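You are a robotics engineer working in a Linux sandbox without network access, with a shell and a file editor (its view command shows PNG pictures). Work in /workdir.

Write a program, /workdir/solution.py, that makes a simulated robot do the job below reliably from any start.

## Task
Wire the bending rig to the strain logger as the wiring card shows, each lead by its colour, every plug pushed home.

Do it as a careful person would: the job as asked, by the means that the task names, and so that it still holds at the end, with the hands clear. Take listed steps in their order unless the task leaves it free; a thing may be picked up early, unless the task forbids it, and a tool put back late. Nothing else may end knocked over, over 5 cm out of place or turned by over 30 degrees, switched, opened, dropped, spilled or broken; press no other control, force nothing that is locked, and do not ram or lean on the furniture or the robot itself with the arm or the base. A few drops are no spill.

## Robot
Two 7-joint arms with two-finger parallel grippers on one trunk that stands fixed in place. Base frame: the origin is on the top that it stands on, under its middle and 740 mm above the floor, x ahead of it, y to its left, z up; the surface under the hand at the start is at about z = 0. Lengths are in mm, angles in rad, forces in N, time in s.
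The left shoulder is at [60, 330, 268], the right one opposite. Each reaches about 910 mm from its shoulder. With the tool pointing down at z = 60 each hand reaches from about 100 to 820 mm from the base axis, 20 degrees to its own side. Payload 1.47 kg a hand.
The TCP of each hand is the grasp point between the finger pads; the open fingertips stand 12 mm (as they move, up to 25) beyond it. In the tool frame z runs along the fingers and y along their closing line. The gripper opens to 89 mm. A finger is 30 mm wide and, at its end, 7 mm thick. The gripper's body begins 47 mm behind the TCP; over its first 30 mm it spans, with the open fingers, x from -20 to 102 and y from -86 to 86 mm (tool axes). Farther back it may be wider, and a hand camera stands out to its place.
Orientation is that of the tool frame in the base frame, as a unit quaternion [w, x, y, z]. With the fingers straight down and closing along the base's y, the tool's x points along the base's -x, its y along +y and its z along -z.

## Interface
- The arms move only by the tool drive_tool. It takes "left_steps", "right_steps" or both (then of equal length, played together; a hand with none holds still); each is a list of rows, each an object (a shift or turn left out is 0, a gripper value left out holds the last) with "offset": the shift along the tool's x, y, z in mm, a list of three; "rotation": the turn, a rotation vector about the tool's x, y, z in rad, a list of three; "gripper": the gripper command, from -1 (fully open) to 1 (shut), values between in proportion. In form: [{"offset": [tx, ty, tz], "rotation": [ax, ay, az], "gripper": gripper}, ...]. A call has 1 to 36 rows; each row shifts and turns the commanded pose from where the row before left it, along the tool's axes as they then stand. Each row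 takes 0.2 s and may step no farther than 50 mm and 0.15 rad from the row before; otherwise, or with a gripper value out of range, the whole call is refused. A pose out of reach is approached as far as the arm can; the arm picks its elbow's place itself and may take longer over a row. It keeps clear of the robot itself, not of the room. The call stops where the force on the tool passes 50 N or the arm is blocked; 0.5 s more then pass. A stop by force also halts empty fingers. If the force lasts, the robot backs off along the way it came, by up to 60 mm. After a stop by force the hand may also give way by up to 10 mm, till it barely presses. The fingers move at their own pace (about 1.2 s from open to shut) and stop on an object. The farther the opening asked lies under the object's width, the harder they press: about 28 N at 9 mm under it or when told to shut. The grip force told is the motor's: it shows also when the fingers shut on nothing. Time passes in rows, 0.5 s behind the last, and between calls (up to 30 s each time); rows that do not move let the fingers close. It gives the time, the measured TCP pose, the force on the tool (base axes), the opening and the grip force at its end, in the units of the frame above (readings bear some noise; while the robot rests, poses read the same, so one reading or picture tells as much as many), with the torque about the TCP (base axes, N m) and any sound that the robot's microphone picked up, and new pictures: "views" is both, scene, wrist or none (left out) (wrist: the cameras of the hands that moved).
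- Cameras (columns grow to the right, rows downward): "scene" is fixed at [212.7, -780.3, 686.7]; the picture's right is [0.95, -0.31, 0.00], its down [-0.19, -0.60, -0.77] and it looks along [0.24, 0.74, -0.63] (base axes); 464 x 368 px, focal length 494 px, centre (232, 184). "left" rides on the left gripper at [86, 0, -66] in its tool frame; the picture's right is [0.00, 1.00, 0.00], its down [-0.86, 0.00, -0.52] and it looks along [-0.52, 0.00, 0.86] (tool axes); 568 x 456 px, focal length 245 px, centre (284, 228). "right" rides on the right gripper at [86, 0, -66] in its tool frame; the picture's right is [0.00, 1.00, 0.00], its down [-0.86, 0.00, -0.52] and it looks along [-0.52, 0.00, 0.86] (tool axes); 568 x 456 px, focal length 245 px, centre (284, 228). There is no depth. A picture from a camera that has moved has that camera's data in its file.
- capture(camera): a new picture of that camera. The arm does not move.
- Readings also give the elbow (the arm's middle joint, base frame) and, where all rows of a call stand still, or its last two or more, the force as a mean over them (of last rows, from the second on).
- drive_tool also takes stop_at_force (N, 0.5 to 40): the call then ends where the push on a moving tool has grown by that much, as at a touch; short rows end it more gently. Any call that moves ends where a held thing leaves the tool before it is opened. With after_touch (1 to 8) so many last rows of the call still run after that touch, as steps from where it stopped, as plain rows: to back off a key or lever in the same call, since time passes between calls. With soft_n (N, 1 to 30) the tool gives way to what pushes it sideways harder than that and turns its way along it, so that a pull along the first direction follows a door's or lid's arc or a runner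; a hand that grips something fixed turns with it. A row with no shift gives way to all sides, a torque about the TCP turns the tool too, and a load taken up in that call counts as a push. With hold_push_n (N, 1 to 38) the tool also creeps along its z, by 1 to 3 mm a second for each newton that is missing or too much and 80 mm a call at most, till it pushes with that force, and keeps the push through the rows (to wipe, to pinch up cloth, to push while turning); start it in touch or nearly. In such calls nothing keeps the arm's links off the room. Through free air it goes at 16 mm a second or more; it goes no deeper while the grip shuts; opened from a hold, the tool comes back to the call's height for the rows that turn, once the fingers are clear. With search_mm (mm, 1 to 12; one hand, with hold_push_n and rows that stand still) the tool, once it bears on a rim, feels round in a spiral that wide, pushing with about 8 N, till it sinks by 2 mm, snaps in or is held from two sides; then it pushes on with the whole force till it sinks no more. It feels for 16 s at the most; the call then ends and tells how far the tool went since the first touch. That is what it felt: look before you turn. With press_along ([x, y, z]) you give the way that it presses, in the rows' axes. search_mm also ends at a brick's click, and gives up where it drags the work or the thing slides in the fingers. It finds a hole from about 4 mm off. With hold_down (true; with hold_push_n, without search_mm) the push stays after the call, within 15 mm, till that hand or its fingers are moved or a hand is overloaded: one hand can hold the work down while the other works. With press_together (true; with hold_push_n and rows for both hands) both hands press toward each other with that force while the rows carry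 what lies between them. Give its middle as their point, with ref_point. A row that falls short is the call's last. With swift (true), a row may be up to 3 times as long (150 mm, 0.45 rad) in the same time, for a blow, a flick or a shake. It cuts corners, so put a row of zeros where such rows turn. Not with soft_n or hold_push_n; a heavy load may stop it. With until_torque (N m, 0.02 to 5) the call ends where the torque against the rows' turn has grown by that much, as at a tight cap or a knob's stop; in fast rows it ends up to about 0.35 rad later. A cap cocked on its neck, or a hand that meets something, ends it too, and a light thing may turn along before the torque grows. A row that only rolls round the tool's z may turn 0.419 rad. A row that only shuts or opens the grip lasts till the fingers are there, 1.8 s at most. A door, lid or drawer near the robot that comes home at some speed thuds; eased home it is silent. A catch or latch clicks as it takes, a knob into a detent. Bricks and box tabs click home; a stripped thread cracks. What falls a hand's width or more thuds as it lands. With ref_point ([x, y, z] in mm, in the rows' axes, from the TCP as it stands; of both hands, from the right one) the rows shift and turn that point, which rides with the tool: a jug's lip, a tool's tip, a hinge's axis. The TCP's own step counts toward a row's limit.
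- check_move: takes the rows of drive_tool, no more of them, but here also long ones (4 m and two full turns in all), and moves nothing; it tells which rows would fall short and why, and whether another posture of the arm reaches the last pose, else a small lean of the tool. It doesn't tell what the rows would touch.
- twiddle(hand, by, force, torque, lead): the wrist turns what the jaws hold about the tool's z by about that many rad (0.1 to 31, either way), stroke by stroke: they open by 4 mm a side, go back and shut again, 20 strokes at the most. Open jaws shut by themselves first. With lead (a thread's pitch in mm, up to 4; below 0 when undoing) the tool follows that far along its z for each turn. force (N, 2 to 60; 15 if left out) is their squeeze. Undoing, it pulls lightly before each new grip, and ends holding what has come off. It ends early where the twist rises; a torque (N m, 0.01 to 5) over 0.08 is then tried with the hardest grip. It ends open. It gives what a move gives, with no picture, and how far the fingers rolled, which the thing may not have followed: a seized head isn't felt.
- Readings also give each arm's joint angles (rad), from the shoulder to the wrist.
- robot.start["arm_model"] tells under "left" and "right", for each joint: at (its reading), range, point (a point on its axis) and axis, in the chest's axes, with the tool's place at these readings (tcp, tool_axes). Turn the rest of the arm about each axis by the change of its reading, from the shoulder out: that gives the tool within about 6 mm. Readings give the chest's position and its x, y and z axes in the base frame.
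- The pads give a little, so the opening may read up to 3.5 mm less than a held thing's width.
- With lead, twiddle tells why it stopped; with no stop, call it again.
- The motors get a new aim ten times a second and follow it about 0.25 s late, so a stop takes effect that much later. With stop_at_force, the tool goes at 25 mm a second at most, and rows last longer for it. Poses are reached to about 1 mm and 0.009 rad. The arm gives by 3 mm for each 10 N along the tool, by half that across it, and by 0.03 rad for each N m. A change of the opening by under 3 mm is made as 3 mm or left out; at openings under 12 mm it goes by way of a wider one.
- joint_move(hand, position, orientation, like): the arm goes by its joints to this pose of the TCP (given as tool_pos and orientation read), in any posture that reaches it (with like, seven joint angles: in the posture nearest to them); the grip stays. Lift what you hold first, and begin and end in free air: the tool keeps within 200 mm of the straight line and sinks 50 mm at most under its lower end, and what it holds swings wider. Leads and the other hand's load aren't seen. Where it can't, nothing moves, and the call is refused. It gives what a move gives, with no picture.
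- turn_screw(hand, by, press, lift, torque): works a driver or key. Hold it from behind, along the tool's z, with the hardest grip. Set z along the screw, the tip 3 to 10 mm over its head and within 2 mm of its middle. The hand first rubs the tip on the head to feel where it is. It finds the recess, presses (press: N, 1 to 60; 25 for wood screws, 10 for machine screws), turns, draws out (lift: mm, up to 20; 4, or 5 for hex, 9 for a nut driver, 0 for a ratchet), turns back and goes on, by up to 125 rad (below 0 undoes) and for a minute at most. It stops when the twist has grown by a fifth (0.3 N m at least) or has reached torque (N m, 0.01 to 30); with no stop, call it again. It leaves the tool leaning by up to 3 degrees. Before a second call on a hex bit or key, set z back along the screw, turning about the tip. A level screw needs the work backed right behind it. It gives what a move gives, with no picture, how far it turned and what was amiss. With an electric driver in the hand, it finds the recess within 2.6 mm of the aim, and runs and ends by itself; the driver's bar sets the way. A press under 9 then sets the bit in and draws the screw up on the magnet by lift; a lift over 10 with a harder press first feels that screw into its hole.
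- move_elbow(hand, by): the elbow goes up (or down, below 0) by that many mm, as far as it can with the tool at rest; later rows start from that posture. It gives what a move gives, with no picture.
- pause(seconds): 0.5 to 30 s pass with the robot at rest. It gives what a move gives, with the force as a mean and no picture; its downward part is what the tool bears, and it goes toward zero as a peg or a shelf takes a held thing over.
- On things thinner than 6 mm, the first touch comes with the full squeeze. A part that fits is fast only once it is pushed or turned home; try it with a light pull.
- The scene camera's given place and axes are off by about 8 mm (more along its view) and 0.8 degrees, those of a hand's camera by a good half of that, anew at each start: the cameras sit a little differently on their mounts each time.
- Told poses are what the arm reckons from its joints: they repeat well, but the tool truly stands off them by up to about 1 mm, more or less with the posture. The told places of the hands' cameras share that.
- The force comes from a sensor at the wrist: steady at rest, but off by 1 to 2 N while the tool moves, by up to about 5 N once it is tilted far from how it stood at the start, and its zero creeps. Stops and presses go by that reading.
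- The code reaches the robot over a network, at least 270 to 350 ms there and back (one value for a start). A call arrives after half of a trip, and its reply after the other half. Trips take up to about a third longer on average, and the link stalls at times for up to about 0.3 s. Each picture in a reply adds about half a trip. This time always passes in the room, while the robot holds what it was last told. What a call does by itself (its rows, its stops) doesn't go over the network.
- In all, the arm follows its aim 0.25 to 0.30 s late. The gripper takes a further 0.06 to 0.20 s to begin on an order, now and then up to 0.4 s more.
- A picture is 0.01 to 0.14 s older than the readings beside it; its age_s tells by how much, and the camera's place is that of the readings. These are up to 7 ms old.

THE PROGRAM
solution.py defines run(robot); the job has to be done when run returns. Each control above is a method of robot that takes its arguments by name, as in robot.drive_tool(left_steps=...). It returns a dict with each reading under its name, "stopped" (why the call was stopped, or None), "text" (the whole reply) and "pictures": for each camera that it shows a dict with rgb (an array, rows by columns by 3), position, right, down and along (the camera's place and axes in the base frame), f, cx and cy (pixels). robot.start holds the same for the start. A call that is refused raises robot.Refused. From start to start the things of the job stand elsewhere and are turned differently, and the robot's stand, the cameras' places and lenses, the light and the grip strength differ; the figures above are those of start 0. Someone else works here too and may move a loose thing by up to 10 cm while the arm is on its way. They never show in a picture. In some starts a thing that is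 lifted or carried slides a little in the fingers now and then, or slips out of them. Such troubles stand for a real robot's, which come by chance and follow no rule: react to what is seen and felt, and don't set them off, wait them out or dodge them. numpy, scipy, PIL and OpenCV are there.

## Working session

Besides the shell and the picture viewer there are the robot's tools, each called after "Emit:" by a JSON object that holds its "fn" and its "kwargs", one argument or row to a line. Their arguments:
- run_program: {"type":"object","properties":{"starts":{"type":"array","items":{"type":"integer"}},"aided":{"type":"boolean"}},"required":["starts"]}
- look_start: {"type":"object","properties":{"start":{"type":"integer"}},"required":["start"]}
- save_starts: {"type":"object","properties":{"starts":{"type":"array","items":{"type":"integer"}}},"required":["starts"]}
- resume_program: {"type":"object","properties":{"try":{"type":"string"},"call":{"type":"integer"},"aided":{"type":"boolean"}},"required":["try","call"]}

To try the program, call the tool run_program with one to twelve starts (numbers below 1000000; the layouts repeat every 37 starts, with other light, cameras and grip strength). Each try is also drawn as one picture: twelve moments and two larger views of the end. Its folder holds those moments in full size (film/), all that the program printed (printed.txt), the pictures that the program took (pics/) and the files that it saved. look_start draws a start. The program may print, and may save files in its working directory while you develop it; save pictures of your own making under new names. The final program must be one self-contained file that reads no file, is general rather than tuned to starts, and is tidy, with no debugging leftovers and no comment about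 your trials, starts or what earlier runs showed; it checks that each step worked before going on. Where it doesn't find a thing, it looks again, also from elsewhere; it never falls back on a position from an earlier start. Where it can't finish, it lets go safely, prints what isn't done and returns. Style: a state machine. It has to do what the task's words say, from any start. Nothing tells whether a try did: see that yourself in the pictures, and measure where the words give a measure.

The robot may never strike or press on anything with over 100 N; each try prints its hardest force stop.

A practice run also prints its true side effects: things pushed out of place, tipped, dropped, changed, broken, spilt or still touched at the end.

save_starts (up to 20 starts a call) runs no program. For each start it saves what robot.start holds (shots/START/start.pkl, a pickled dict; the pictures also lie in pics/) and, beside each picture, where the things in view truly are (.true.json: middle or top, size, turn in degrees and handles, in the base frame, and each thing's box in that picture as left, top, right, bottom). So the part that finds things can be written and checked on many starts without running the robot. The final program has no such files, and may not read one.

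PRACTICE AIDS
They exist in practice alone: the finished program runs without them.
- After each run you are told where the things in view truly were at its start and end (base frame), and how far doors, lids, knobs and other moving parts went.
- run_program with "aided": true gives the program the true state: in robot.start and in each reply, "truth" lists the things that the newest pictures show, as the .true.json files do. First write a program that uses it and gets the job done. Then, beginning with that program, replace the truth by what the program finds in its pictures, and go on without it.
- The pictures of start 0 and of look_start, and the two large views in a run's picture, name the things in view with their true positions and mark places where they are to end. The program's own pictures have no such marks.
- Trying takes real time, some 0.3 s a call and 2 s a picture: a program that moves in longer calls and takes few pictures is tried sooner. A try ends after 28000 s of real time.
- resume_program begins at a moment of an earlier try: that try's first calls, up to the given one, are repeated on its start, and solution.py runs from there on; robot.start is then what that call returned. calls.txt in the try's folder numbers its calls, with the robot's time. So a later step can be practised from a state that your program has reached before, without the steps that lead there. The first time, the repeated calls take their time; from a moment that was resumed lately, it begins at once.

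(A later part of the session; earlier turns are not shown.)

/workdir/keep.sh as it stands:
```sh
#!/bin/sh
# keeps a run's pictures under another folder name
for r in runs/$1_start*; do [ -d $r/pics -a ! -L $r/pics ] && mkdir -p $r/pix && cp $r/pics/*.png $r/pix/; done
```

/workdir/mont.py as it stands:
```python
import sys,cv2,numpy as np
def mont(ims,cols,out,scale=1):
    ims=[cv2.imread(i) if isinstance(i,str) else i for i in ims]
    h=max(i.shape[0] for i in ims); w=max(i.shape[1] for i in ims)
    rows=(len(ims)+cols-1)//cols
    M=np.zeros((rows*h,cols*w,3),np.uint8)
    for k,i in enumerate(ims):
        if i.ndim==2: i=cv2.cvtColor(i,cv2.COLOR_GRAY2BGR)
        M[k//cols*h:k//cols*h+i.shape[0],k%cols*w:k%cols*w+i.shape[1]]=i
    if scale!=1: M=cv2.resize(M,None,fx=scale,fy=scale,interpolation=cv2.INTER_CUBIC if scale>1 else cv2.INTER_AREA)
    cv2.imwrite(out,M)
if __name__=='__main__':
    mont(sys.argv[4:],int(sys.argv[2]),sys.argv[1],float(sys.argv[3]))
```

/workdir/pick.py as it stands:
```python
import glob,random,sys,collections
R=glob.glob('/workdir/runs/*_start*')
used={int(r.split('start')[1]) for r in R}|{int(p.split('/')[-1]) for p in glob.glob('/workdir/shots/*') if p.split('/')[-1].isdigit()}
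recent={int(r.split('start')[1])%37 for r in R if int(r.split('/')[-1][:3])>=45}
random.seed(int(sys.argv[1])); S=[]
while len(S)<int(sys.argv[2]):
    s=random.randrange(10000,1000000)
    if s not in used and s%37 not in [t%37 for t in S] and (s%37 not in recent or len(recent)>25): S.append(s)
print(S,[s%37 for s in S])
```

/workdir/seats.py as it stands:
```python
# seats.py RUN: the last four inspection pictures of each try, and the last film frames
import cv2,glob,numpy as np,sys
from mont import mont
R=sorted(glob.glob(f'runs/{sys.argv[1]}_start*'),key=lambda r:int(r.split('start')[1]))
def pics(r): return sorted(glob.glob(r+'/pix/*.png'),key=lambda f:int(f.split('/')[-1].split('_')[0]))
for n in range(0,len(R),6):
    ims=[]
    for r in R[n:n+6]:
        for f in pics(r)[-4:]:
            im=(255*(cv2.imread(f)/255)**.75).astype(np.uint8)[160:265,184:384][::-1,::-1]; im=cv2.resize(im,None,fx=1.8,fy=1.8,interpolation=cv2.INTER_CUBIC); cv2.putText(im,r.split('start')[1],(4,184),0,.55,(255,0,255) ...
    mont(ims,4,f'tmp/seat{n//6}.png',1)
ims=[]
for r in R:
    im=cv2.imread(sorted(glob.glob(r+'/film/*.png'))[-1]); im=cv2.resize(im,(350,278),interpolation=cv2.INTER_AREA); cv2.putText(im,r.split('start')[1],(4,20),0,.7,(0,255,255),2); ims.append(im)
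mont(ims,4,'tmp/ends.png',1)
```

```bash
cd /workdir && cp solution.py tmp/final_050.py; cp -r parts tmp/parts_050; python3 pick.py 50 12; md5sum solution.py
```

```text
[289103, 391783, 678374, 99326, 593738, 374042, 374399, 82077, 354896, 77114, 360496, 985193] [22, 27, 16, 18, 36, 9, 33, 11, 29, 6, 5, 31]
294f40ff198fa8330897941628ed8680  solution.py
```

Emit:
{"fn": "run_program", "kwargs": {
  "starts": [289103,391783,678374,99326,593738,374042,374399,82077,354896,77114,360496,985193]
}}

```text
start 289103: the program ran to its end; ended at 1140 s after 604 calls; force stops 0; side effects: none; picture: runs/050_start289103/film.png
truly, at the start (base frame, mm): green lead middle [336.0, 20.0, 3.0]; green plug middle [336.0, 285.0, 7.0], turned 0.0 degrees; green plug middle [336.0, -245.0, 7.0], turned 0.0 degrees; red lead middle [287.0, 128.0, 3.0]; red plug middle [348.0, 386.0, 7.0], turned 167.0 degrees; red plug middle [244.0, -132.0, 7.0], turned -5.0 degrees; yellow lead middle [399.0, 0.0, 3.0]; yellow plug middle [400.0, 265.0, 7.0], turned -180.0 degrees; yellow plug middle [400.0, -265.0, 7.0], turned 0.0 degrees; blue lead middle [304.0, -71.0, 3.0]; blue plug middle [309.0, 195.0, 7.0], turned -2.0 degrees; blue plug middle [297.0, -335.0, 7.0], turned 179.0 degrees; white lead middle [367.0, 8.0, 3.0]; white plug middle [366.0, 273.0, 7.0], turned -180.0 degrees; white plug middle [366.0, -257.0, 7.0], turned -180.0 degrees; orange lead middle [206.0, -19.0, 3.0]
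truly, at the end (base frame, mm): green lead middle [324.0, 73.0, 17.0]; green plug middle [414.0, 273.0, 40.0], turned 86.0 degrees; green plug middle [427.0, -92.0, 40.0], turned -97.0 degrees; red lead middle [298.0, 85.0, 18.0]; red plug middle [415.0, 229.0, 40.0], turned 92.0 degrees; red plug middle [428.0, -48.0, 40.0], turned 91.0 degrees; yellow lead middle [325.0, 1.0, 15.0]; yellow plug middle [418.0, 185.0, 40.0], turned 63.0 degrees; yellow plug middle [427.0, -180.0, 40.0], turned 94.0 degrees; blue lead middle [308.0, -1.0, 19.0]; blue plug middle [420.0, 141.0, 40.0], turned 91.0 degrees; blue plug middle [427.0, -136.0, 40.0], turned 93.0 degrees; white lead middle [326.0, -74.0, 16.0]; white plug middle [421.0, 97.0, 40.0], turned 93.0 degrees; white plug middle [425.0, -268.0, 40.0], turned 89.0 degrees; orange lead middle [300.0, -88.0, 19.0]

start 391783: the program ran to its end; ended at 1252 s after 639 calls; force stops 0; side effects: none; picture: runs/050_start391783/film.png
truly, at the start (base frame, mm): green lead middle [365.0, 101.0, 4.0]; green plug middle [333.0, 351.0, 7.0], turned -163.0 degrees; green plug middle [455.0, -136.0, 7.0], turned 16.0 degrees; red lead middle [174.0, -51.0, 3.0]; red plug middle [158.0, 214.0, 7.0], turned 3.0 degrees; red plug middle [190.0, -315.0, 7.0], turned 2.0 degrees; yellow lead middle [399.0, 0.0, 3.0]; yellow plug middle [400.0, 265.0, 7.0], turned -180.0 degrees; yellow plug middle [400.0, -265.0, 7.0], turned 0.0 degrees; blue lead middle [305.0, -20.0, 3.0]; blue plug middle [298.0, 245.0, 7.0], turned 1.0 degrees; blue plug middle [309.0, -285.0, 7.0], turned -179.0 degrees; white lead middle [333.0, 4.0, 4.0]; white plug middle [325.0, 268.0, 7.0], turned -6.0 degrees; white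 plug middle [347.0, -260.0, 7.0], turned 179.0 degrees; orange lead middle [260.0, 2.0, 3.0]
truly, at the end (base frame, mm): green lead middle [334.0, 92.0, 20.0]; green plug middle [416.0, 272.0, 40.0], turned -92.0 degrees; green plug middle [453.0, -93.0, 40.0], turned -90.0 degrees; red lead middle [312.0, 85.0, 20.0]; red plug middle [416.0, 229.0, 40.0], turned 88.0 degrees; red plug middle [455.0, -48.0, 41.0], turned -8.0 degrees; yellow lead middle [335.0, 1.0, 15.0]; yellow plug middle [413.0, 184.0, 40.0], turned -88.0 degrees; yellow plug middle [452.0, -180.0, 40.0], turned -98.0 degrees; blue lead middle [312.0, 1.0, 16.0]; blue plug middle [413.0, 141.0, 40.0], turned 83.0 degrees; blue plug middle [453.0, -137.0, 40.0], turned 96.0 degrees; white lead middle [333.0, -90.0, 17.0]; white plug middle [412.0, 97.0, 40.0], turned 89.0 degrees; white plug middle [451.0, -268.0, 40.0], turned 89.0 degrees; orange lead middle [309.0, -93.0, 16.0]

start 678374: the program ran to its end; ended at 934 s after 497 calls; force stops 0; side effects: none; picture: runs/050_start678374/film.png
truly, at the start (base frame, mm): green lead middle [354.0, 82.0, 3.0]; green plug middle [393.0, 343.0, 7.0], turned 174.0 degrees; green plug middle [334.0, -181.0, 7.0], turned -1.0 degrees; red lead middle [245.0, 76.0, 3.0]; red plug middle [262.0, 341.0, 7.0], turned -4.0 degrees; red plug middle [228.0, -188.0, 7.0], turned -5.0 degrees; yellow lead middle [407.0, 0.0, 3.0]; yellow plug middle [403.0, 265.0, 7.0], turned -179.0 degrees; yellow plug middle [412.0, -265.0, 7.0], turned 1.0 degrees; blue lead middle [300.0, -76.0, 3.0]; blue plug middle [290.0, 189.0, 7.0], turned 2.0 degrees; blue plug middle [307.0, -340.0, 7.0], turned -178.0 degrees; white lead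 middle [391.0, -86.0, 5.0]; white plug middle [368.0, 168.0, 11.0], turned -158.0 degrees; white plug middle [372.0, -347.0, 7.0], turned 2.0 degrees; orange lead middle [193.0, -128.0, 3.0]
truly, at the end (base frame, mm): green lead middle [351.0, 98.0, 18.0]; green plug middle [459.0, 274.0, 40.0], turned 79.0 degrees; green plug middle [442.0, -90.0, 40.0], turned 102.0 degrees; red lead middle [327.0, 103.0, 18.0]; red plug middle [450.0, 231.0, 40.0], turned 79.0 degrees; red plug middle [447.0, -47.0, 40.0], turned 87.0 degrees; yellow lead middle [342.0, 14.0, 15.0]; yellow plug middle [443.0, 187.0, 40.0], turned 79.0 degrees; yellow plug middle [434.0, -178.0, 40.0], turned 86.0 degrees; blue lead middle [317.0, 18.0, 16.0]; blue plug middle [436.0, 144.0, 40.0], turned -95.0 degrees; blue plug middle [438.0, -134.0, 40.0], turned -97.0 degrees; white lead middle [329.0, -73.0, 15.0]; white plug middle [428.0, 101.0, 40.0], turned -98.0 degrees; white plug middle [424.0, -266.0, 40.0], turned -103.0 degrees; orange lead middle [303.0, -74.0, 17.0]

start 99326: the program ran to its end; ended at 1045 s after 550 calls; force stops 0; side effects: none; picture: runs/050_start99326/film.png
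truly, at the start (base frame, mm): green lead middle [356.0, -184.0, 7.0]; green plug middle [339.0, 80.0, 7.0], turned -1.0 degrees; green plug middle [390.0, -446.0, 7.0], turned -175.0 degrees; red lead middle [253.0, 34.0, 3.0]; red plug middle [283.0, 297.0, 7.0], turned -6.0 degrees; red plug middle [226.0, -229.0, 7.0], turned 177.0 degrees; yellow lead middle [376.0, -141.0, 6.0]; yellow plug middle [391.0, 123.0, 7.0], turned 0.0 degrees; yellow plug middle [343.0, -404.0, 7.0], turned 180.0 degrees; blue lead middle [255.0, -60.0, 4.0]; blue plug middle [206.0, 199.0, 7.0], turned 5.0 degrees; blue plug middle [306.0, -320.0, 7.0], turned -168.0 degrees; white lead middle [420.0, -12.0, 3.0]; white plug middle [418.0, 252.0, 7.0], turned -5.0 degrees; white plug middle [441.0, -275.0, 7.0], turned -176.0 degrees; orange lead middle [211.0, -180.0, 3.0]
truly, at the end (base frame, mm): green lead middle [340.0, 22.0, 19.0]; green plug middle [436.0, 206.0, 40.0], turned -86.0 degrees; green plug middle [458.0, -143.0, 40.0], turned -97.0 degrees; red lead middle [325.0, 29.0, 19.0]; red plug middle [439.0, 162.0, 40.0], turned 79.0 degrees; red plug middle [463.0, -99.0, 40.0], turned 89.0 degrees; yellow lead middle [342.0, -48.0, 20.0]; yellow plug middle [440.0, 118.0, 40.0], turned -95.0 degrees; yellow plug middle [451.0, -231.0, 40.0], turned -91.0 degrees; blue lead middle [322.0, -59.0, 17.0]; blue plug middle [441.0, 74.0, 40.0], turned -86.0 degrees; blue plug middle [455.0, -187.0, 40.0], turned -97.0 degrees; white lead middle [335.0, -141.0, 16.0]; white plug middle [442.0, 30.0, 40.0], turned -86.0 degrees; white plug middle [441.0, -318.0, 40.0], turned -97.0 degrees; orange lead middle [317.0, -143.0, 19.0]

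start 593738: the program ran to its end; ended at 1046 s after 549 calls; force stops 0; side effects: none; picture: runs/050_start593738/film.png
truly, at the start (base frame, mm): green lead middle [332.0, -12.0, 3.0]; green plug middle [332.0, 253.0, 7.0], turned 0.0 degrees; green plug middle [332.0, -277.0, 7.0], turned -1.0 degrees; red lead middle [172.0, -44.0, 3.0]; red plug middle [177.0, 221.0, 7.0], turned -1.0 degrees; red plug middle [167.0, -309.0, 7.0], turned -2.0 degrees; yellow lead middle [399.0, 0.0, 3.0]; yellow plug middle [400.0, 265.0, 7.0], turned -180.0 degrees; yellow plug middle [400.0, -265.0, 7.0], turned 0.0 degrees; blue lead middle [281.0, -92.0, 3.0]; blue plug middle [284.0, 174.0, 7.0], turned -1.0 degrees; blue plug middle [275.0, -356.0, 7.0], turned 179.0 degrees; white lead middle [367.0, 8.0, 3.0]; white plug middle [366.0, 273.0, 7.0], turned -180.0 degrees; white plug middle [366.0, -257.0, 7.0], turned -180.0 degrees; orange lead middle [230.0, 25.0, 3.0]
truly, at the end (base frame, mm): green lead middle [334.0, 50.0, 17.0]; green plug middle [415.0, 255.0, 40.0], turned 22.0 degrees; green plug middle [444.0, -109.0, 40.0], turned -110.0 degrees; red lead middle [308.0, 59.0, 19.0]; red plug middle [421.0, 211.0, 40.0], turned -80.0 degrees; red plug middle [440.0, -66.0, 41.0], turned -74.0 degrees; yellow lead middle [340.0, -22.0, 18.0]; yellow plug middle [426.0, 168.0, 40.0], turned 97.0 degrees; yellow plug middle [453.0, -197.0, 40.0], turned 95.0 degrees; blue lead middle [327.0, -27.0, 19.0]; blue plug middle [432.0, 124.0, 40.0], turned -81.0 degrees; blue plug middle [448.0, -153.0, 40.0], turned -87.0 degrees; white lead middle [349.0, -100.0, 17.0]; white plug middle [438.0, 80.0, 40.0], turned -82.0 degrees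; white plug middle [459.0, -284.0, 40.0], turned -86.0 degrees; orange lead middle [326.0, -111.0, 18.0]

start 374042: the program ran to its end; ended at 933 s after 504 calls; force stops 0; side effects: none; picture: runs/050_start374042/film.png
truly, at the start (base frame, mm): green lead middle [368.0, -74.0, 6.0]; green plug middle [336.0, 189.0, 7.0], turned -176.0 degrees; green plug middle [417.0, -334.0, 7.0], turned 6.0 degrees; red lead middle [260.0, 110.0, 4.0]; red plug middle [319.0, 366.0, 7.0], turned -10.0 degrees; red plug middle [172.0, -138.0, 7.0], turned 161.0 degrees; yellow lead middle [402.0, 70.0, 3.0]; yellow plug middle [403.0, 335.0, 7.0], turned -180.0 degrees; yellow plug middle [402.0, -195.0, 7.0], turned 0.0 degrees; blue lead middle [230.0, -59.0, 5.0]; blue plug middle [171.0, 186.0, 7.0], turned -13.0 degrees; blue plug middle [269.0, -306.0, 7.0], turned 167.0 degrees; white lead middle [353.0, 44.0, 3.0]; white plug middle [372.0, 305.0, 7.0], turned -179.0 degrees; white plug middle [352.0, -213.0, 7.0], turned 22.0 degrees; orange lead middle [232.0, 42.0, 3.0]
truly, at the end (base frame, mm): green lead middle [363.0, 143.0, 18.0]; green plug middle [471.0, 326.0, 40.0], turned 84.0 degrees; green plug middle [453.0, -35.0, 40.0], turned 87.0 degrees; red lead middle [342.0, 147.0, 17.0]; red plug middle [467.0, 283.0, 40.0], turned -32.0 degrees; red plug middle [457.0, 9.0, 40.0], turned -96.0 degrees; yellow lead middle [355.0, 72.0, 15.0]; yellow plug middle [461.0, 239.0, 40.0], turned 82.0 degrees; yellow plug middle [444.0, -122.0, 40.0], turned -109.0 degrees; blue lead middle [344.0, 43.0, 23.0]; blue plug middle [457.0, 195.0, 40.0], turned -80.0 degrees; blue plug middle [449.0, -79.0, 41.0], turned 101.0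 degrees; white lead middle [357.0, -7.0, 18.0]; white plug middle [452.0, 152.0, 40.0], turned 77.0 degrees; white plug middle [438.0, -210.0, 40.0], turned 91.0 degrees; orange lead middle [326.0, -5.0, 18.0]

start 374399: the program ran to its end; ended at 1061 s after 558 calls; force stops 0; side effects: none; picture: runs/050_start374399/film.png
truly, at the start (base frame, mm): green lead middle [293.0, -203.0, 3.0]; green plug middle [272.0, 62.0, 7.0], turned 5.0 degrees; green plug middle [316.0, -467.0, 7.0], turned -174.0 degrees; red lead middle [135.0, -73.0, 3.0]; red plug middle [109.0, 190.0, 7.0], turned 6.0 degrees; red plug middle [163.0, -337.0, 7.0], turned 5.0 degrees; yellow lead middle [367.0, -133.0, 3.0]; yellow plug middle [358.0, 132.0, 7.0], turned -178.0 degrees; yellow plug middle [378.0, -398.0, 7.0], turned 2.0 degrees; blue lead middle [252.0, -102.0, 3.0]; blue plug middle [253.0, 163.0, 7.0], turned 0.0 degrees; blue plug middle [248.0, -367.0, 7.0], turned 180.0 degrees; white lead middle [316.0, -68.0, 3.0]; white plug middle [315.0, 197.0, 7.0], turned 179.0 degrees; white plug middle [357.0, -327.0, 7.0], turned 21.0 degrees; orange lead middle [215.0, -117.0, 3.0]
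truly, at the end (base frame, mm): green lead middle [306.0, -16.0, 18.0]; green plug middle [416.0, 161.0, 40.0], turned -90.0 degrees; green plug middle [402.0, -195.0, 40.0], turned -92.0 degrees; red lead middle [285.0, -13.0, 17.0]; red plug middle [414.0, 117.0, 40.0], turned -90.0 degrees; red plug middle [403.0, -151.0, 40.0], turned -91.0 degrees; yellow lead middle [307.0, -101.0, 16.0]; yellow plug middle [413.0, 73.0, 40.0], turned -63.0 degrees; yellow plug middle [405.0, -282.0, 40.0], turned 101.0 degrees; blue lead middle [284.0, -101.0, 16.0]; blue plug middle [412.0, 29.0, 40.0], turned -91.0 degrees; blue plug middle [404.0, -239.0, 40.0], turned -91.0 degrees; white lead middle [304.0, -191.0, 16.0]; white plug middle [411.0, -15.0, 40.0], turned 84.0 degrees; white plug middle [405.0, -370.0, 40.0], turned 91.0 degrees; orange lead middle [282.0, -192.0, 19.0]

start 82077: the program ran to its end; ended at 1145 s after 610 calls; force stops 0; side effects: none; picture: runs/050_start82077/film.png
truly, at the start (base frame, mm): green lead middle [348.0, 41.0, 4.0]; green plug middle [331.0, 306.0, 7.0], turned -175.0 degrees; green plug middle [383.0, -221.0, 7.0], turned 12.0 degrees; red lead middle [210.0, 48.0, 5.0]; red plug middle [224.0, 312.0, 7.0], turned -6.0 degrees; red plug middle [175.0, -214.0, 7.0], turned 172.0 degrees; yellow lead middle [359.0, -71.0, 3.0]; yellow plug middle [369.0, 192.0, 7.0], turned 180.0 degrees; yellow plug middle [364.0, -333.0, 7.0], turned 9.0 degrees; blue lead middle [264.0, -27.0, 3.0]; blue plug middle [262.0, 238.0, 7.0], turned 0.0 degrees; blue plug middle [264.0, -292.0, 7.0], turned -180.0 degrees; white lead middle [315.0, -32.0, 3.0]; white plug middle [317.0, 233.0, 7.0], turned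 -180.0 degrees; white plug middle [313.0, -297.0, 7.0], turned 180.0 degrees; orange lead middle [187.0, -70.0, 5.0]
truly, at the end (base frame, mm): green lead middle [309.0, 30.0, 17.0]; green plug middle [401.0, 220.0, 40.0], turned 86.0 degrees; green plug middle [407.0, -153.0, 40.0], turned 96.0 degrees; red lead middle [280.0, 33.0, 19.0]; red plug middle [399.0, 176.0, 40.0], turned -94.0 degrees; red plug middle [403.0, -109.0, 40.0], turned -85.0 degrees; yellow lead middle [311.0, -57.0, 16.0]; yellow plug middle [396.0, 132.0, 40.0], turned -91.0 degrees; yellow plug middle [414.0, -241.0, 40.0], turned -88.0 degrees; blue lead middle [283.0, -56.0, 17.0]; blue plug middle [394.0, 88.0, 40.0], turned -90.0 degrees; blue plug middle [411.0, -197.0, 40.0], turned -102.0 degrees; white lead middle [311.0, -145.0, 16.0]; white plug middle [391.0, 44.0, 40.0], turned -91.0 degrees; white plug middle [421.0, -328.0, 40.0], turned 97.0 degrees; orange lead middle [283.0, -147.0, 17.0]

start 354896: the program ran to its end; ended at 1092 s after 570 calls; force stops 0; side effects: none; picture: runs/050_start354896/film.png
truly, at the start (base frame, mm): green lead middle [332.0, -12.0, 3.0]; green plug middle [332.0, 253.0, 7.0], turned 0.0 degrees; green plug middle [332.0, -277.0, 7.0], turned -1.0 degrees; red lead middle [185.0, 34.0, 3.0]; red plug middle [207.0, 298.0, 7.0], turned -5.0 degrees; red plug middle [165.0, -230.0, 7.0], turned 177.0 degrees; yellow lead middle [441.0, -51.0, 3.0]; yellow plug middle [446.0, 214.0, 7.0], turned 178.0 degrees; yellow plug middle [433.0, -315.0, 7.0], turned -10.0 degrees; blue lead middle [244.0, -84.0, 4.0]; blue plug middle [304.0, 174.0, 7.0], turned -13.0 degrees; blue plug middle [185.0, -342.0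, 7.0], turned 172.0 degrees; white lead middle [423.0, 19.0, 3.0]; white plug middle [428.0, 284.0, 7.0], turned -1.0 degrees; white plug middle [404.0, -245.0, 7.0], turned 174.0 degrees; orange lead middle [151.0, -74.0, 5.0]
truly, at the end (base frame, mm): green lead middle [355.0, 81.0, 16.0]; green plug middle [464.0, 272.0, 40.0], turned 87.0 degrees; green plug middle [438.0, -98.0, 40.0], turned 165.0 degrees; red lead middle [330.0, 89.0, 18.0]; red plug middle [464.0, 228.0, 40.0], turned 89.0 degrees; red plug middle [438.0, -54.0, 40.0], turned 92.0 degrees; yellow lead middle [357.0, -2.0, 16.0]; yellow plug middle [464.0, 184.0, 40.0], turned -86.0 degrees; yellow plug middle [440.0, -186.0, 40.0], turned -93.0 degrees; blue lead middle [340.0, 29.0, 18.0]; blue plug middle [464.0, 140.0, 40.0], turned 59.0 degrees; blue plug middle [440.0, -142.0, 40.0], turned -94.0 degrees; white lead middle [357.0, -81.0, 18.0]; white plug middle [464.0, 96.0, 40.0], turned 89.0 degrees; white plug middle [442.0, -274.0, 40.0], turned 92.0 degrees; orange lead middle [331.0, -92.0, 18.0]

start 77114: the program ran to its end; ended at 1121 s after 585 calls; force stops 0; side effects: none; picture: runs/050_start77114/film.png
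truly, at the start (base frame, mm): green lead middle [282.0, -112.0, 3.0]; green plug middle [282.0, 153.0, 7.0], turned 0.0 degrees; green plug middle [282.0, -377.0, 7.0], turned -1.0 degrees; red lead middle [167.0, -138.0, 3.0]; red plug middle [178.0, -403.0, 7.0], turned 1.0 degrees; yellow lead middle [371.0, -116.0, 3.0]; yellow plug middle [378.0, 149.0, 7.0], turned 179.0 degrees; yellow plug middle [364.0, -380.0, 7.0], turned -2.0 degrees; blue lead middle [330.0, -206.0, 3.0]; blue plug middle [366.0, 56.0, 7.0], turned -7.0 degrees; blue plug middle [291.0, -468.0, 7.0], turned 172.0 degrees; white lead middle [336.0, -35.0, 4.0]; white plug middle [337.0, 228.0, 7.0], turned 177.0 degrees; white plug middle [383.0, -293.0, 7.0], turned 18.0 degrees; orange lead middle [219.0, -111.0, 3.0]; orange plug middle [213.0, -376.0, 7.0], turned -1.0 degrees
truly, at the end (base frame, mm): green lead middle [287.0, -9.0, 17.0]; green plug middle [398.0, 170.0, 40.0], turned 66.0 degrees; green plug middle [394.0, -181.0, 40.0], turned -98.0 degrees; red lead middle [274.0, -5.0, 18.0]; red plug middle [406.0, 127.0, 40.0], turned -80.0 degrees; red plug middle [396.0, -137.0, 40.0], turned -60.0 degrees; yellow lead middle [297.0, -99.0, 18.0]; yellow plug middle [413.0, 83.0, 40.0], turned 98.0 degrees; yellow plug middle [388.0, -268.0, 40.0], turned 87.0 degrees; blue lead middle [302.0, -125.0, 16.0]; blue plug middle [419.0, 39.0, 40.0], turned 92.0 degrees; blue plug middle [390.0, -224.0, 40.0], turned 80.0 degrees; white lead middle [299.0, -176.0, 17.0]; white plug middle [428.0, -4.0, 40.0], turned 100.0 degrees; white plug middle [381.0, -356.0, 40.0], turned 86.0 degrees; orange lead middle [284.0, -177.0, 18.0]

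start 360496: the program ran to its end; ended at 1312 s after 663 calls; force stops 1, the hardest at 50 N; side effects: none; picture: runs/050_start360496/film.png
truly, at the start (base frame, mm): green lead middle [334.0, -13.0, 4.0]; green plug middle [336.0, 252.0, 7.0], turned -170.0 degrees; green plug middle [333.0, -278.0, 7.0], turned 2.0 degrees; red lead middle [200.0, -48.0, 3.0]; red plug middle [219.0, 217.0, 7.0], turned -4.0 degrees; red plug middle [183.0, -312.0, 7.0], turned -5.0 degrees; yellow lead middle [329.0, -119.0, 3.0]; yellow plug middle [399.0, 136.0, 7.0], turned 164.0 degrees; yellow plug middle [260.0, -375.0, 7.0], turned -14.0 degrees; blue lead middle [297.0, -20.0, 4.0]; blue plug middle [296.0, 245.0, 7.0], turned 0.0 degrees; blue plug middle [296.0, -285.0, 7.0], turned -178.0 degrees; white lead middle [382.0, -90.0, 4.0]; white plug middle [352.0, 173.0, 7.0], turned -175.0 degrees; white plug middle [414.0, -354.0, 7.0], turned 6.0 degrees; orange lead middle [315.0, 85.0, 3.0]
truly, at the end (base frame, mm): green lead middle [330.0, 85.0, 21.0]; green plug middle [434.0, 260.0, 40.0], turned 94.0 degrees; green plug middle [440.0, -90.0, 40.0], turned 87.0 degrees; red lead middle [312.0, 85.0, 20.0]; red plug middle [434.0, 216.0, 40.0], turned 91.0 degrees; red plug middle [441.0, -46.0, 40.0], turned 80.0 degrees; yellow lead middle [334.0, -5.0, 17.0]; yellow plug middle [434.0, 172.0, 40.0], turned -87.0 degrees; yellow plug middle [439.0, -178.0, 40.0], turned -92.0 degrees; blue lead middle [314.0, 5.0, 16.0]; blue plug middle [434.0, 128.0, 40.0], turned -88.0 degrees; blue plug middle [440.0, -134.0, 40.0], turned -93.0 degrees; white lead middle [332.0, -84.0, 16.0]; white plug middle [435.0, 84.0, 40.0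], turned 91.0 degrees; white plug middle [437.0, -265.0, 40.0], turned 88.0 degrees; orange lead middle [326.0, -60.0, 18.0]

start 985193: the program ran to its end; ended at 1329 s after 673 calls; force stops 0; side effects: none; picture: runs/050_start985193/film.png
truly, at the start (base frame, mm): green lead middle [291.0, -70.0, 4.0]; green plug middle [418.0, 162.0, 7.0], turned 153.0 degrees; green plug middle [230.0, -314.0, 7.0], turned 13.0 degrees; red lead middle [368.0, -71.0, 3.0]; red plug middle [382.0, 194.0, 7.0], turned 177.0 degrees; red plug middle [355.0, -336.0, 7.0], turned -3.0 degrees; yellow lead middle [400.0, 49.0, 3.0]; yellow plug middle [398.0, 314.0, 7.0], turned -179.0 degrees; yellow plug middle [407.0, -216.0, 7.0], turned 1.0 degrees; blue lead middle [299.0, -20.0, 4.0]; blue plug middle [296.0, 244.0, 7.0], turned 0.0 degrees; blue plug middle [296.0, -285.0, 7.0], turned -180.0 degrees; white lead middle [356.0, 5.0, 5.0]; white plug middle [337.0, 268.0, 7.0], turned -179.0 degrees; white plug middle [412.0, -252.0, 14.0], turned 0.0 degrees; orange lead middle [263.0, -6.0, 4.0]
truly, at the end (base frame, mm): green lead middle [360.0, 92.0, 20.0]; green plug middle [472.0, 278.0, 40.0], turned 90.0 degrees; green plug middle [446.0, -93.0, 40.0], turned 94.0 degrees; red lead middle [354.0, 62.0, 16.0]; red plug middle [473.0, 234.0, 40.0], turned 90.0 degrees; red plug middle [442.0, -49.0, 40.0], turned 97.0 degrees; yellow lead middle [367.0, 10.0, 15.0]; yellow plug middle [474.0, 190.0, 40.0], turned 86.0 degrees; yellow plug middle [450.0, -181.0, 40.0], turned 95.0 degrees; blue lead middle [344.0, 8.0, 16.0]; blue plug middle [475.0, 146.0, 40.0], turned 86.0 degrees; blue plug middle [449.0, -137.0, 40.0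], turned 97.0 degrees; white lead middle [368.0, -82.0, 17.0]; white plug middle [475.0, 102.0, 40.0], turned 90.0 degrees; white plug middle [456.0, -269.0, 40.0], turned 94.0 degrees; orange lead middle [343.0, -83.0, 20.0]
```

```bash
cd /workdir && md5sum solution.py && ./keep.sh 050; python3 seats.py 050; ls tmp/*.png | head -50; for d in runs/050_start*; do echo "$d pauses: $(grep -c pause $d/calls.txt 2>/dev/null)"; done; cat runs/050_*/printed.txt
```

```text
294f40ff198fa8330897941628ed8680  solution.py
tmp/a.png
tmp/b.png
tmp/cards.png
tmp/ends.png
tmp/h45.png
tmp/m.png
tmp/m2.png
tmp/pp.png
tmp/seat0.png
tmp/seat1.png
tmp/seat2.png
tmp/st0.png
tmp/st1.png
tmp/st2.png
runs/050_start289103 pauses: 0
runs/050_start354896 pauses: 0
runs/050_start360496 pauses: 0
runs/050_start374042 pauses: 0
runs/050_start374399 pauses: 0
runs/050_start391783 pauses: 0
runs/050_start593738 pauses: 0
runs/050_start678374 pauses: 0
runs/050_start77114 pauses: 0
runs/050_start82077 pauses: 0
runs/050_start985193 pauses: 0
runs/050_start99326 pauses: 0
```

View /workdir/tmp/seat0.png

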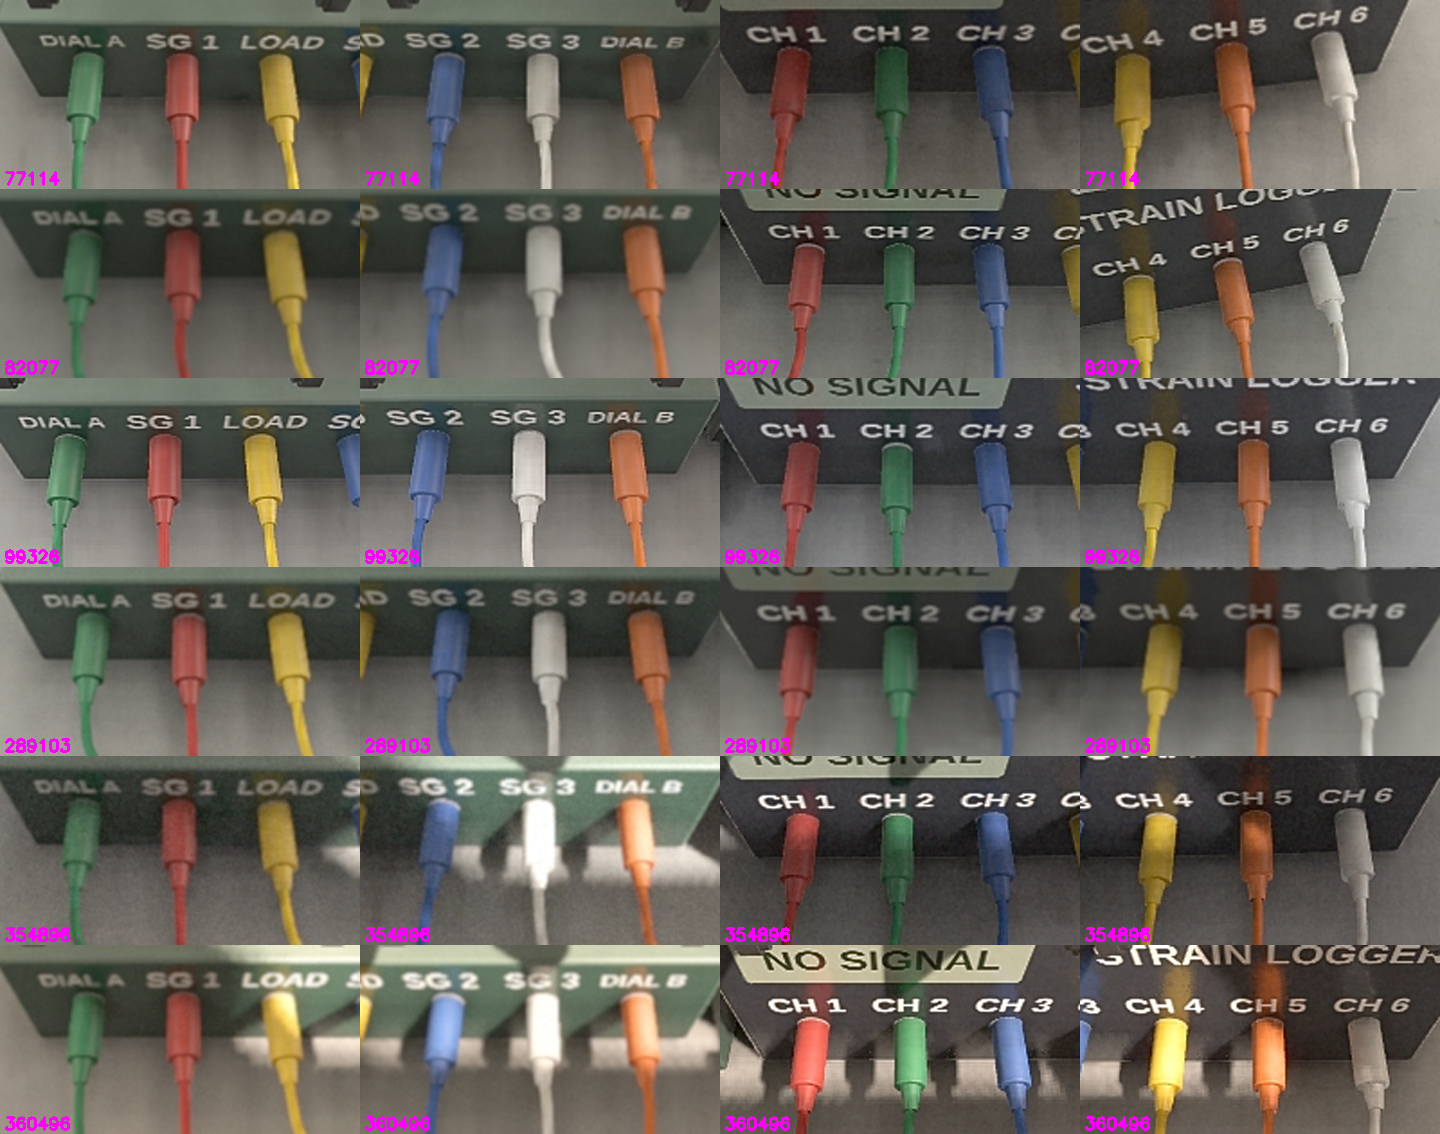

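View /workdir/tmp/seat1.png

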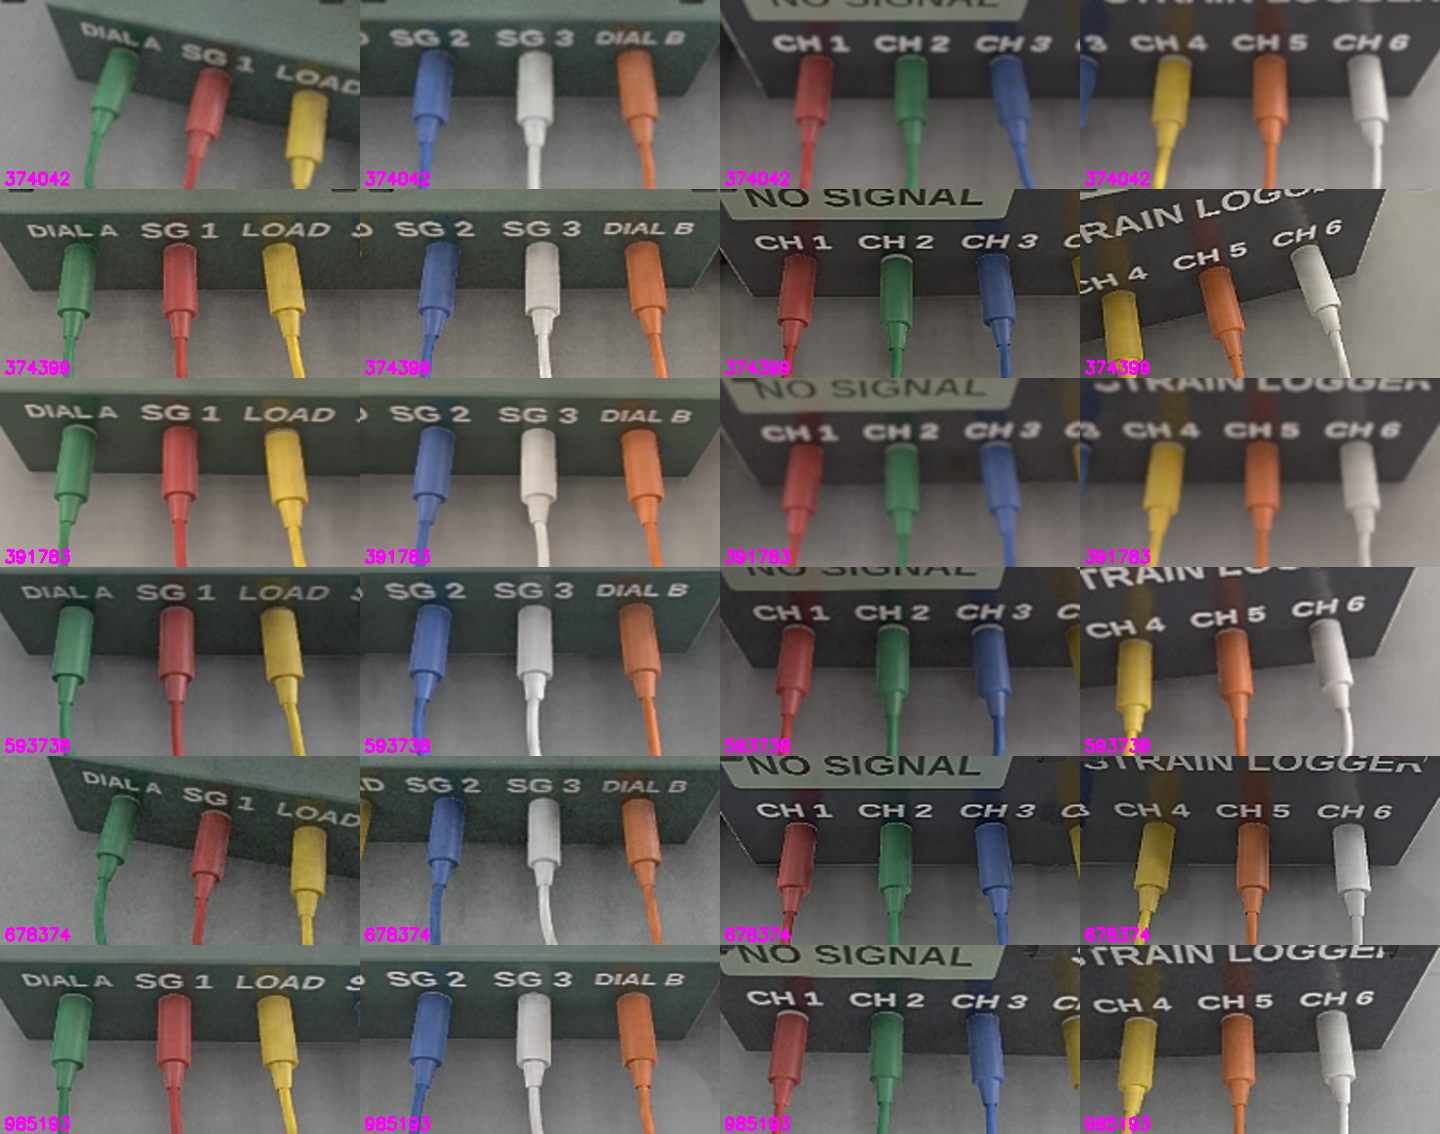

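View /workdir/tmp/ends.png

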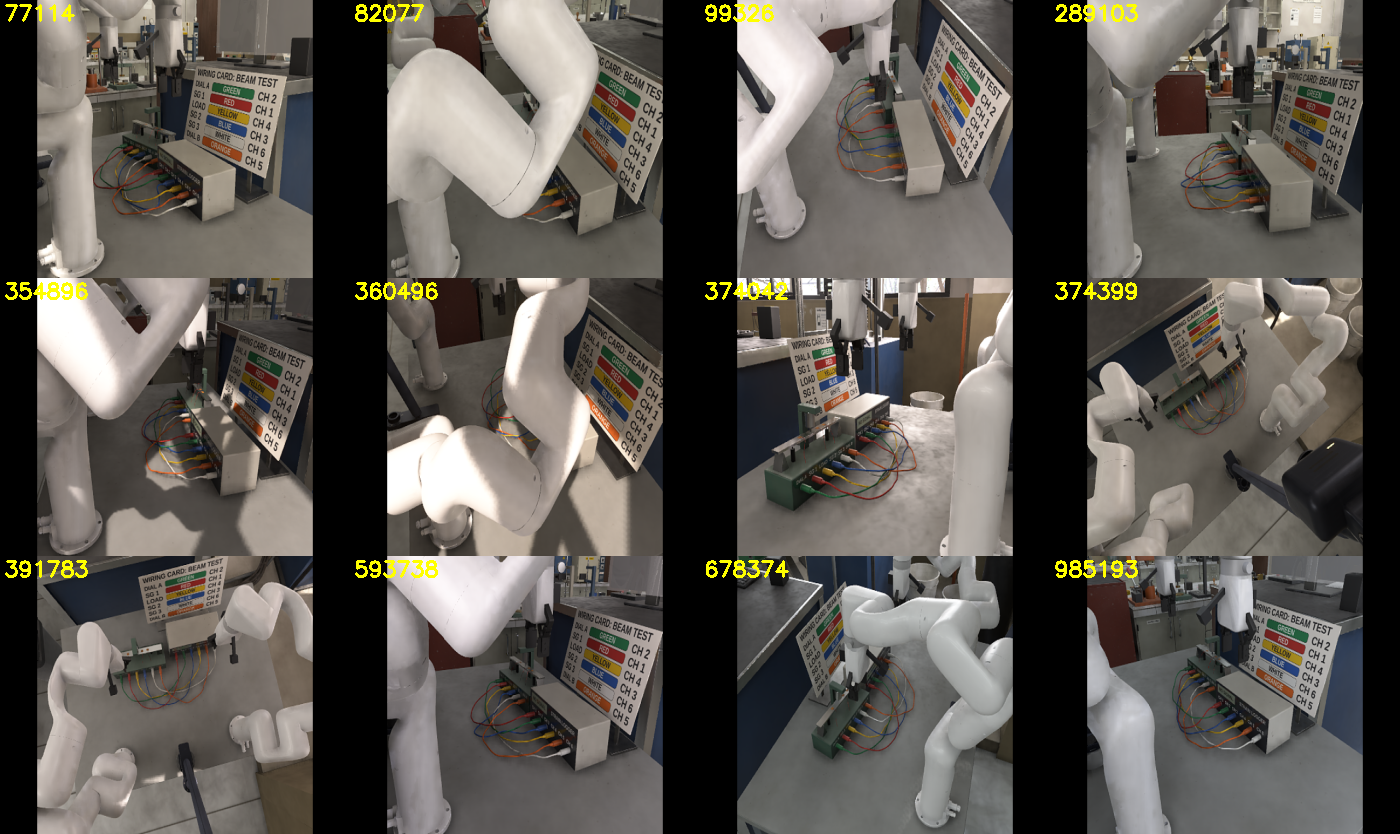

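```bash
cd /workdir && ls -la --time-style=full-iso tmp/seat*.png tmp/ends.png; cat seats.py; ls runs/050_start360496 | head; wc -l runs/050_start360496/calls.txt; grep -n -i "stop\|force" runs/050_start360496/calls.txt | head -60
```

```text
-rw-r--r-- 1 agent agent 1413241 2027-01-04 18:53:30.782328458 +0000 tmp/ends.png
-rw-r--r-- 1 agent agent 2189088 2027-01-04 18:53:30.110328488 +0000 tmp/seat0.png
-rw-r--r-- 1 agent agent 2158412 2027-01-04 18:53:30.630328464 +0000 tmp/seat1.png
-rw-r--r-- 1 agent agent 1647140 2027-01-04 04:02:40.608728845 +0000 tmp/seat2.png
# seats.py RUN: the last four inspection pictures of each try, and the last film frames
import cv2,glob,numpy as np,sys
from mont import mont
R=sorted(glob.glob(f'runs/{sys.argv[1]}_start*'),key=lambda r:int(r.split('start')[1]))
def pics(r): return sorted(glob.glob(r+'/pix/*.png'),key=lambda f:int(f.split('/')[-1].split('_')[0]))
for n in range(0,len(R),6):
    ims=[]
    for r in R[n:n+6]:
        for f in pics(r)[-4:]:
            im=(255*(cv2.imread(f)/255)**.75).astype(np.uint8)[160:265,184:384][::-1,::-1]; im=cv2.resize(im,None,fx=1.8,fy=1.8,interpolation=cv2.INTER_CUBIC); cv2.putText(im,r.split('start')[1],(4,184),0,.55,(255,0,255),2); ims.append(im)
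    mont(ims,4,f'tmp/seat{n//6}.png',1)
ims=[]
for r in R:
    im=cv2.imread(sorted(glob.glob(r+'/film/*.png'))[-1]); im=cv2.resize(im,(350,278),interpolation=cv2.INTER_AREA); cv2.putText(im,r.split('start')[1],(4,20),0,.7,(0,255,255),2); ims.append(im)
mont(ims,4,'tmp/ends.png',1)
calls.txt
film
film.png
pics
pix
printed.txt
solution.py
663 runs/050_start360496/calls.txt
```

```bash
cd /workdir && md5sum solution.py runs/050_start*/solution.py | awk '{print $1}' | sort | uniq -c; head -30 runs/050_start360496/calls.txt | cut -c1-220; echo ...; for d in runs/050_start*; do echo "$d calls $(wc -l < $d/calls.txt) printed $(wc -c < $d/printed.txt)"; done; grep -n "pause" solution.py; grep -n "stopped" solution.py
```

```text
     13 294f40ff198fa8330897941628ed8680
1 2.0 s drive_tool
2 2.5 s capture
3 6.1 s drive_tool
4 6.5 s capture
5 7.9 s check_move
6 11.0 s drive_tool
7 11.4 s capture
8 12.2 s check_move
9 14.3 s drive_tool
10 14.9 s capture
11 15.6 s check_move
12 18.1 s drive_tool
13 20.2 s drive_tool
14 20.6 s capture
15 21.2 s check_move
16 24.2 s drive_tool
17 24.6 s capture
18 25.3 s check_move
19 27.5 s drive_tool
20 27.9 s capture
21 28.6 s check_move
22 30.7 s drive_tool
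23 31.1 s capture
24 31.8 s check_move
25 33.9 s drive_tool
26 34.3 s capture
27 35.0 s check_move
28 38.6 s drive_tool
29 39.0 s capture
30 39.7 s check_move
...
runs/050_start289103 calls 604 printed 0
runs/050_start354896 calls 570 printed 0
runs/050_start360496 calls 663 printed 0
runs/050_start374042 calls 504 printed 0
runs/050_start374399 calls 558 printed 0
runs/050_start391783 calls 639 printed 0
runs/050_start593738 calls 549 printed 0
runs/050_start678374 calls 497 printed 0
runs/050_start77114 calls 585 printed 0
runs/050_start82077 calls 610 printed 0
runs/050_start985193 calls 673 printed 0
runs/050_start99326 calls 550 printed 0
1306:            self.call("pause", seconds=0.5)
1291:        """Plays the rows of one hand or both; returns why they were stopped, or None."""
1294:            stopped = self.call("drive_tool", **steps, **options)["stopped"]
1295:            if stopped:
1296:                return stopped
1304:        stopped = self.drive(rows, **options)
1305:        if stopped and "left the tool" in stopped:
1307:            raise Slipped(stopped)
1308:        if stopped or any(np.linalg.norm(self.pose(hand).pos - way[-1].pos) > 8 for hand, way in ways.items()):
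1309:            raise Interrupted(stopped or "the arm fell short")
1335:            stopped = self.drive({hand: [{"offset": (step @ self.pose(hand).axes / 2).tolist()}] * 2 + [{}]})
1337:            if stopped or "snap" in self.heard or -force @ way > most or went > room:
```

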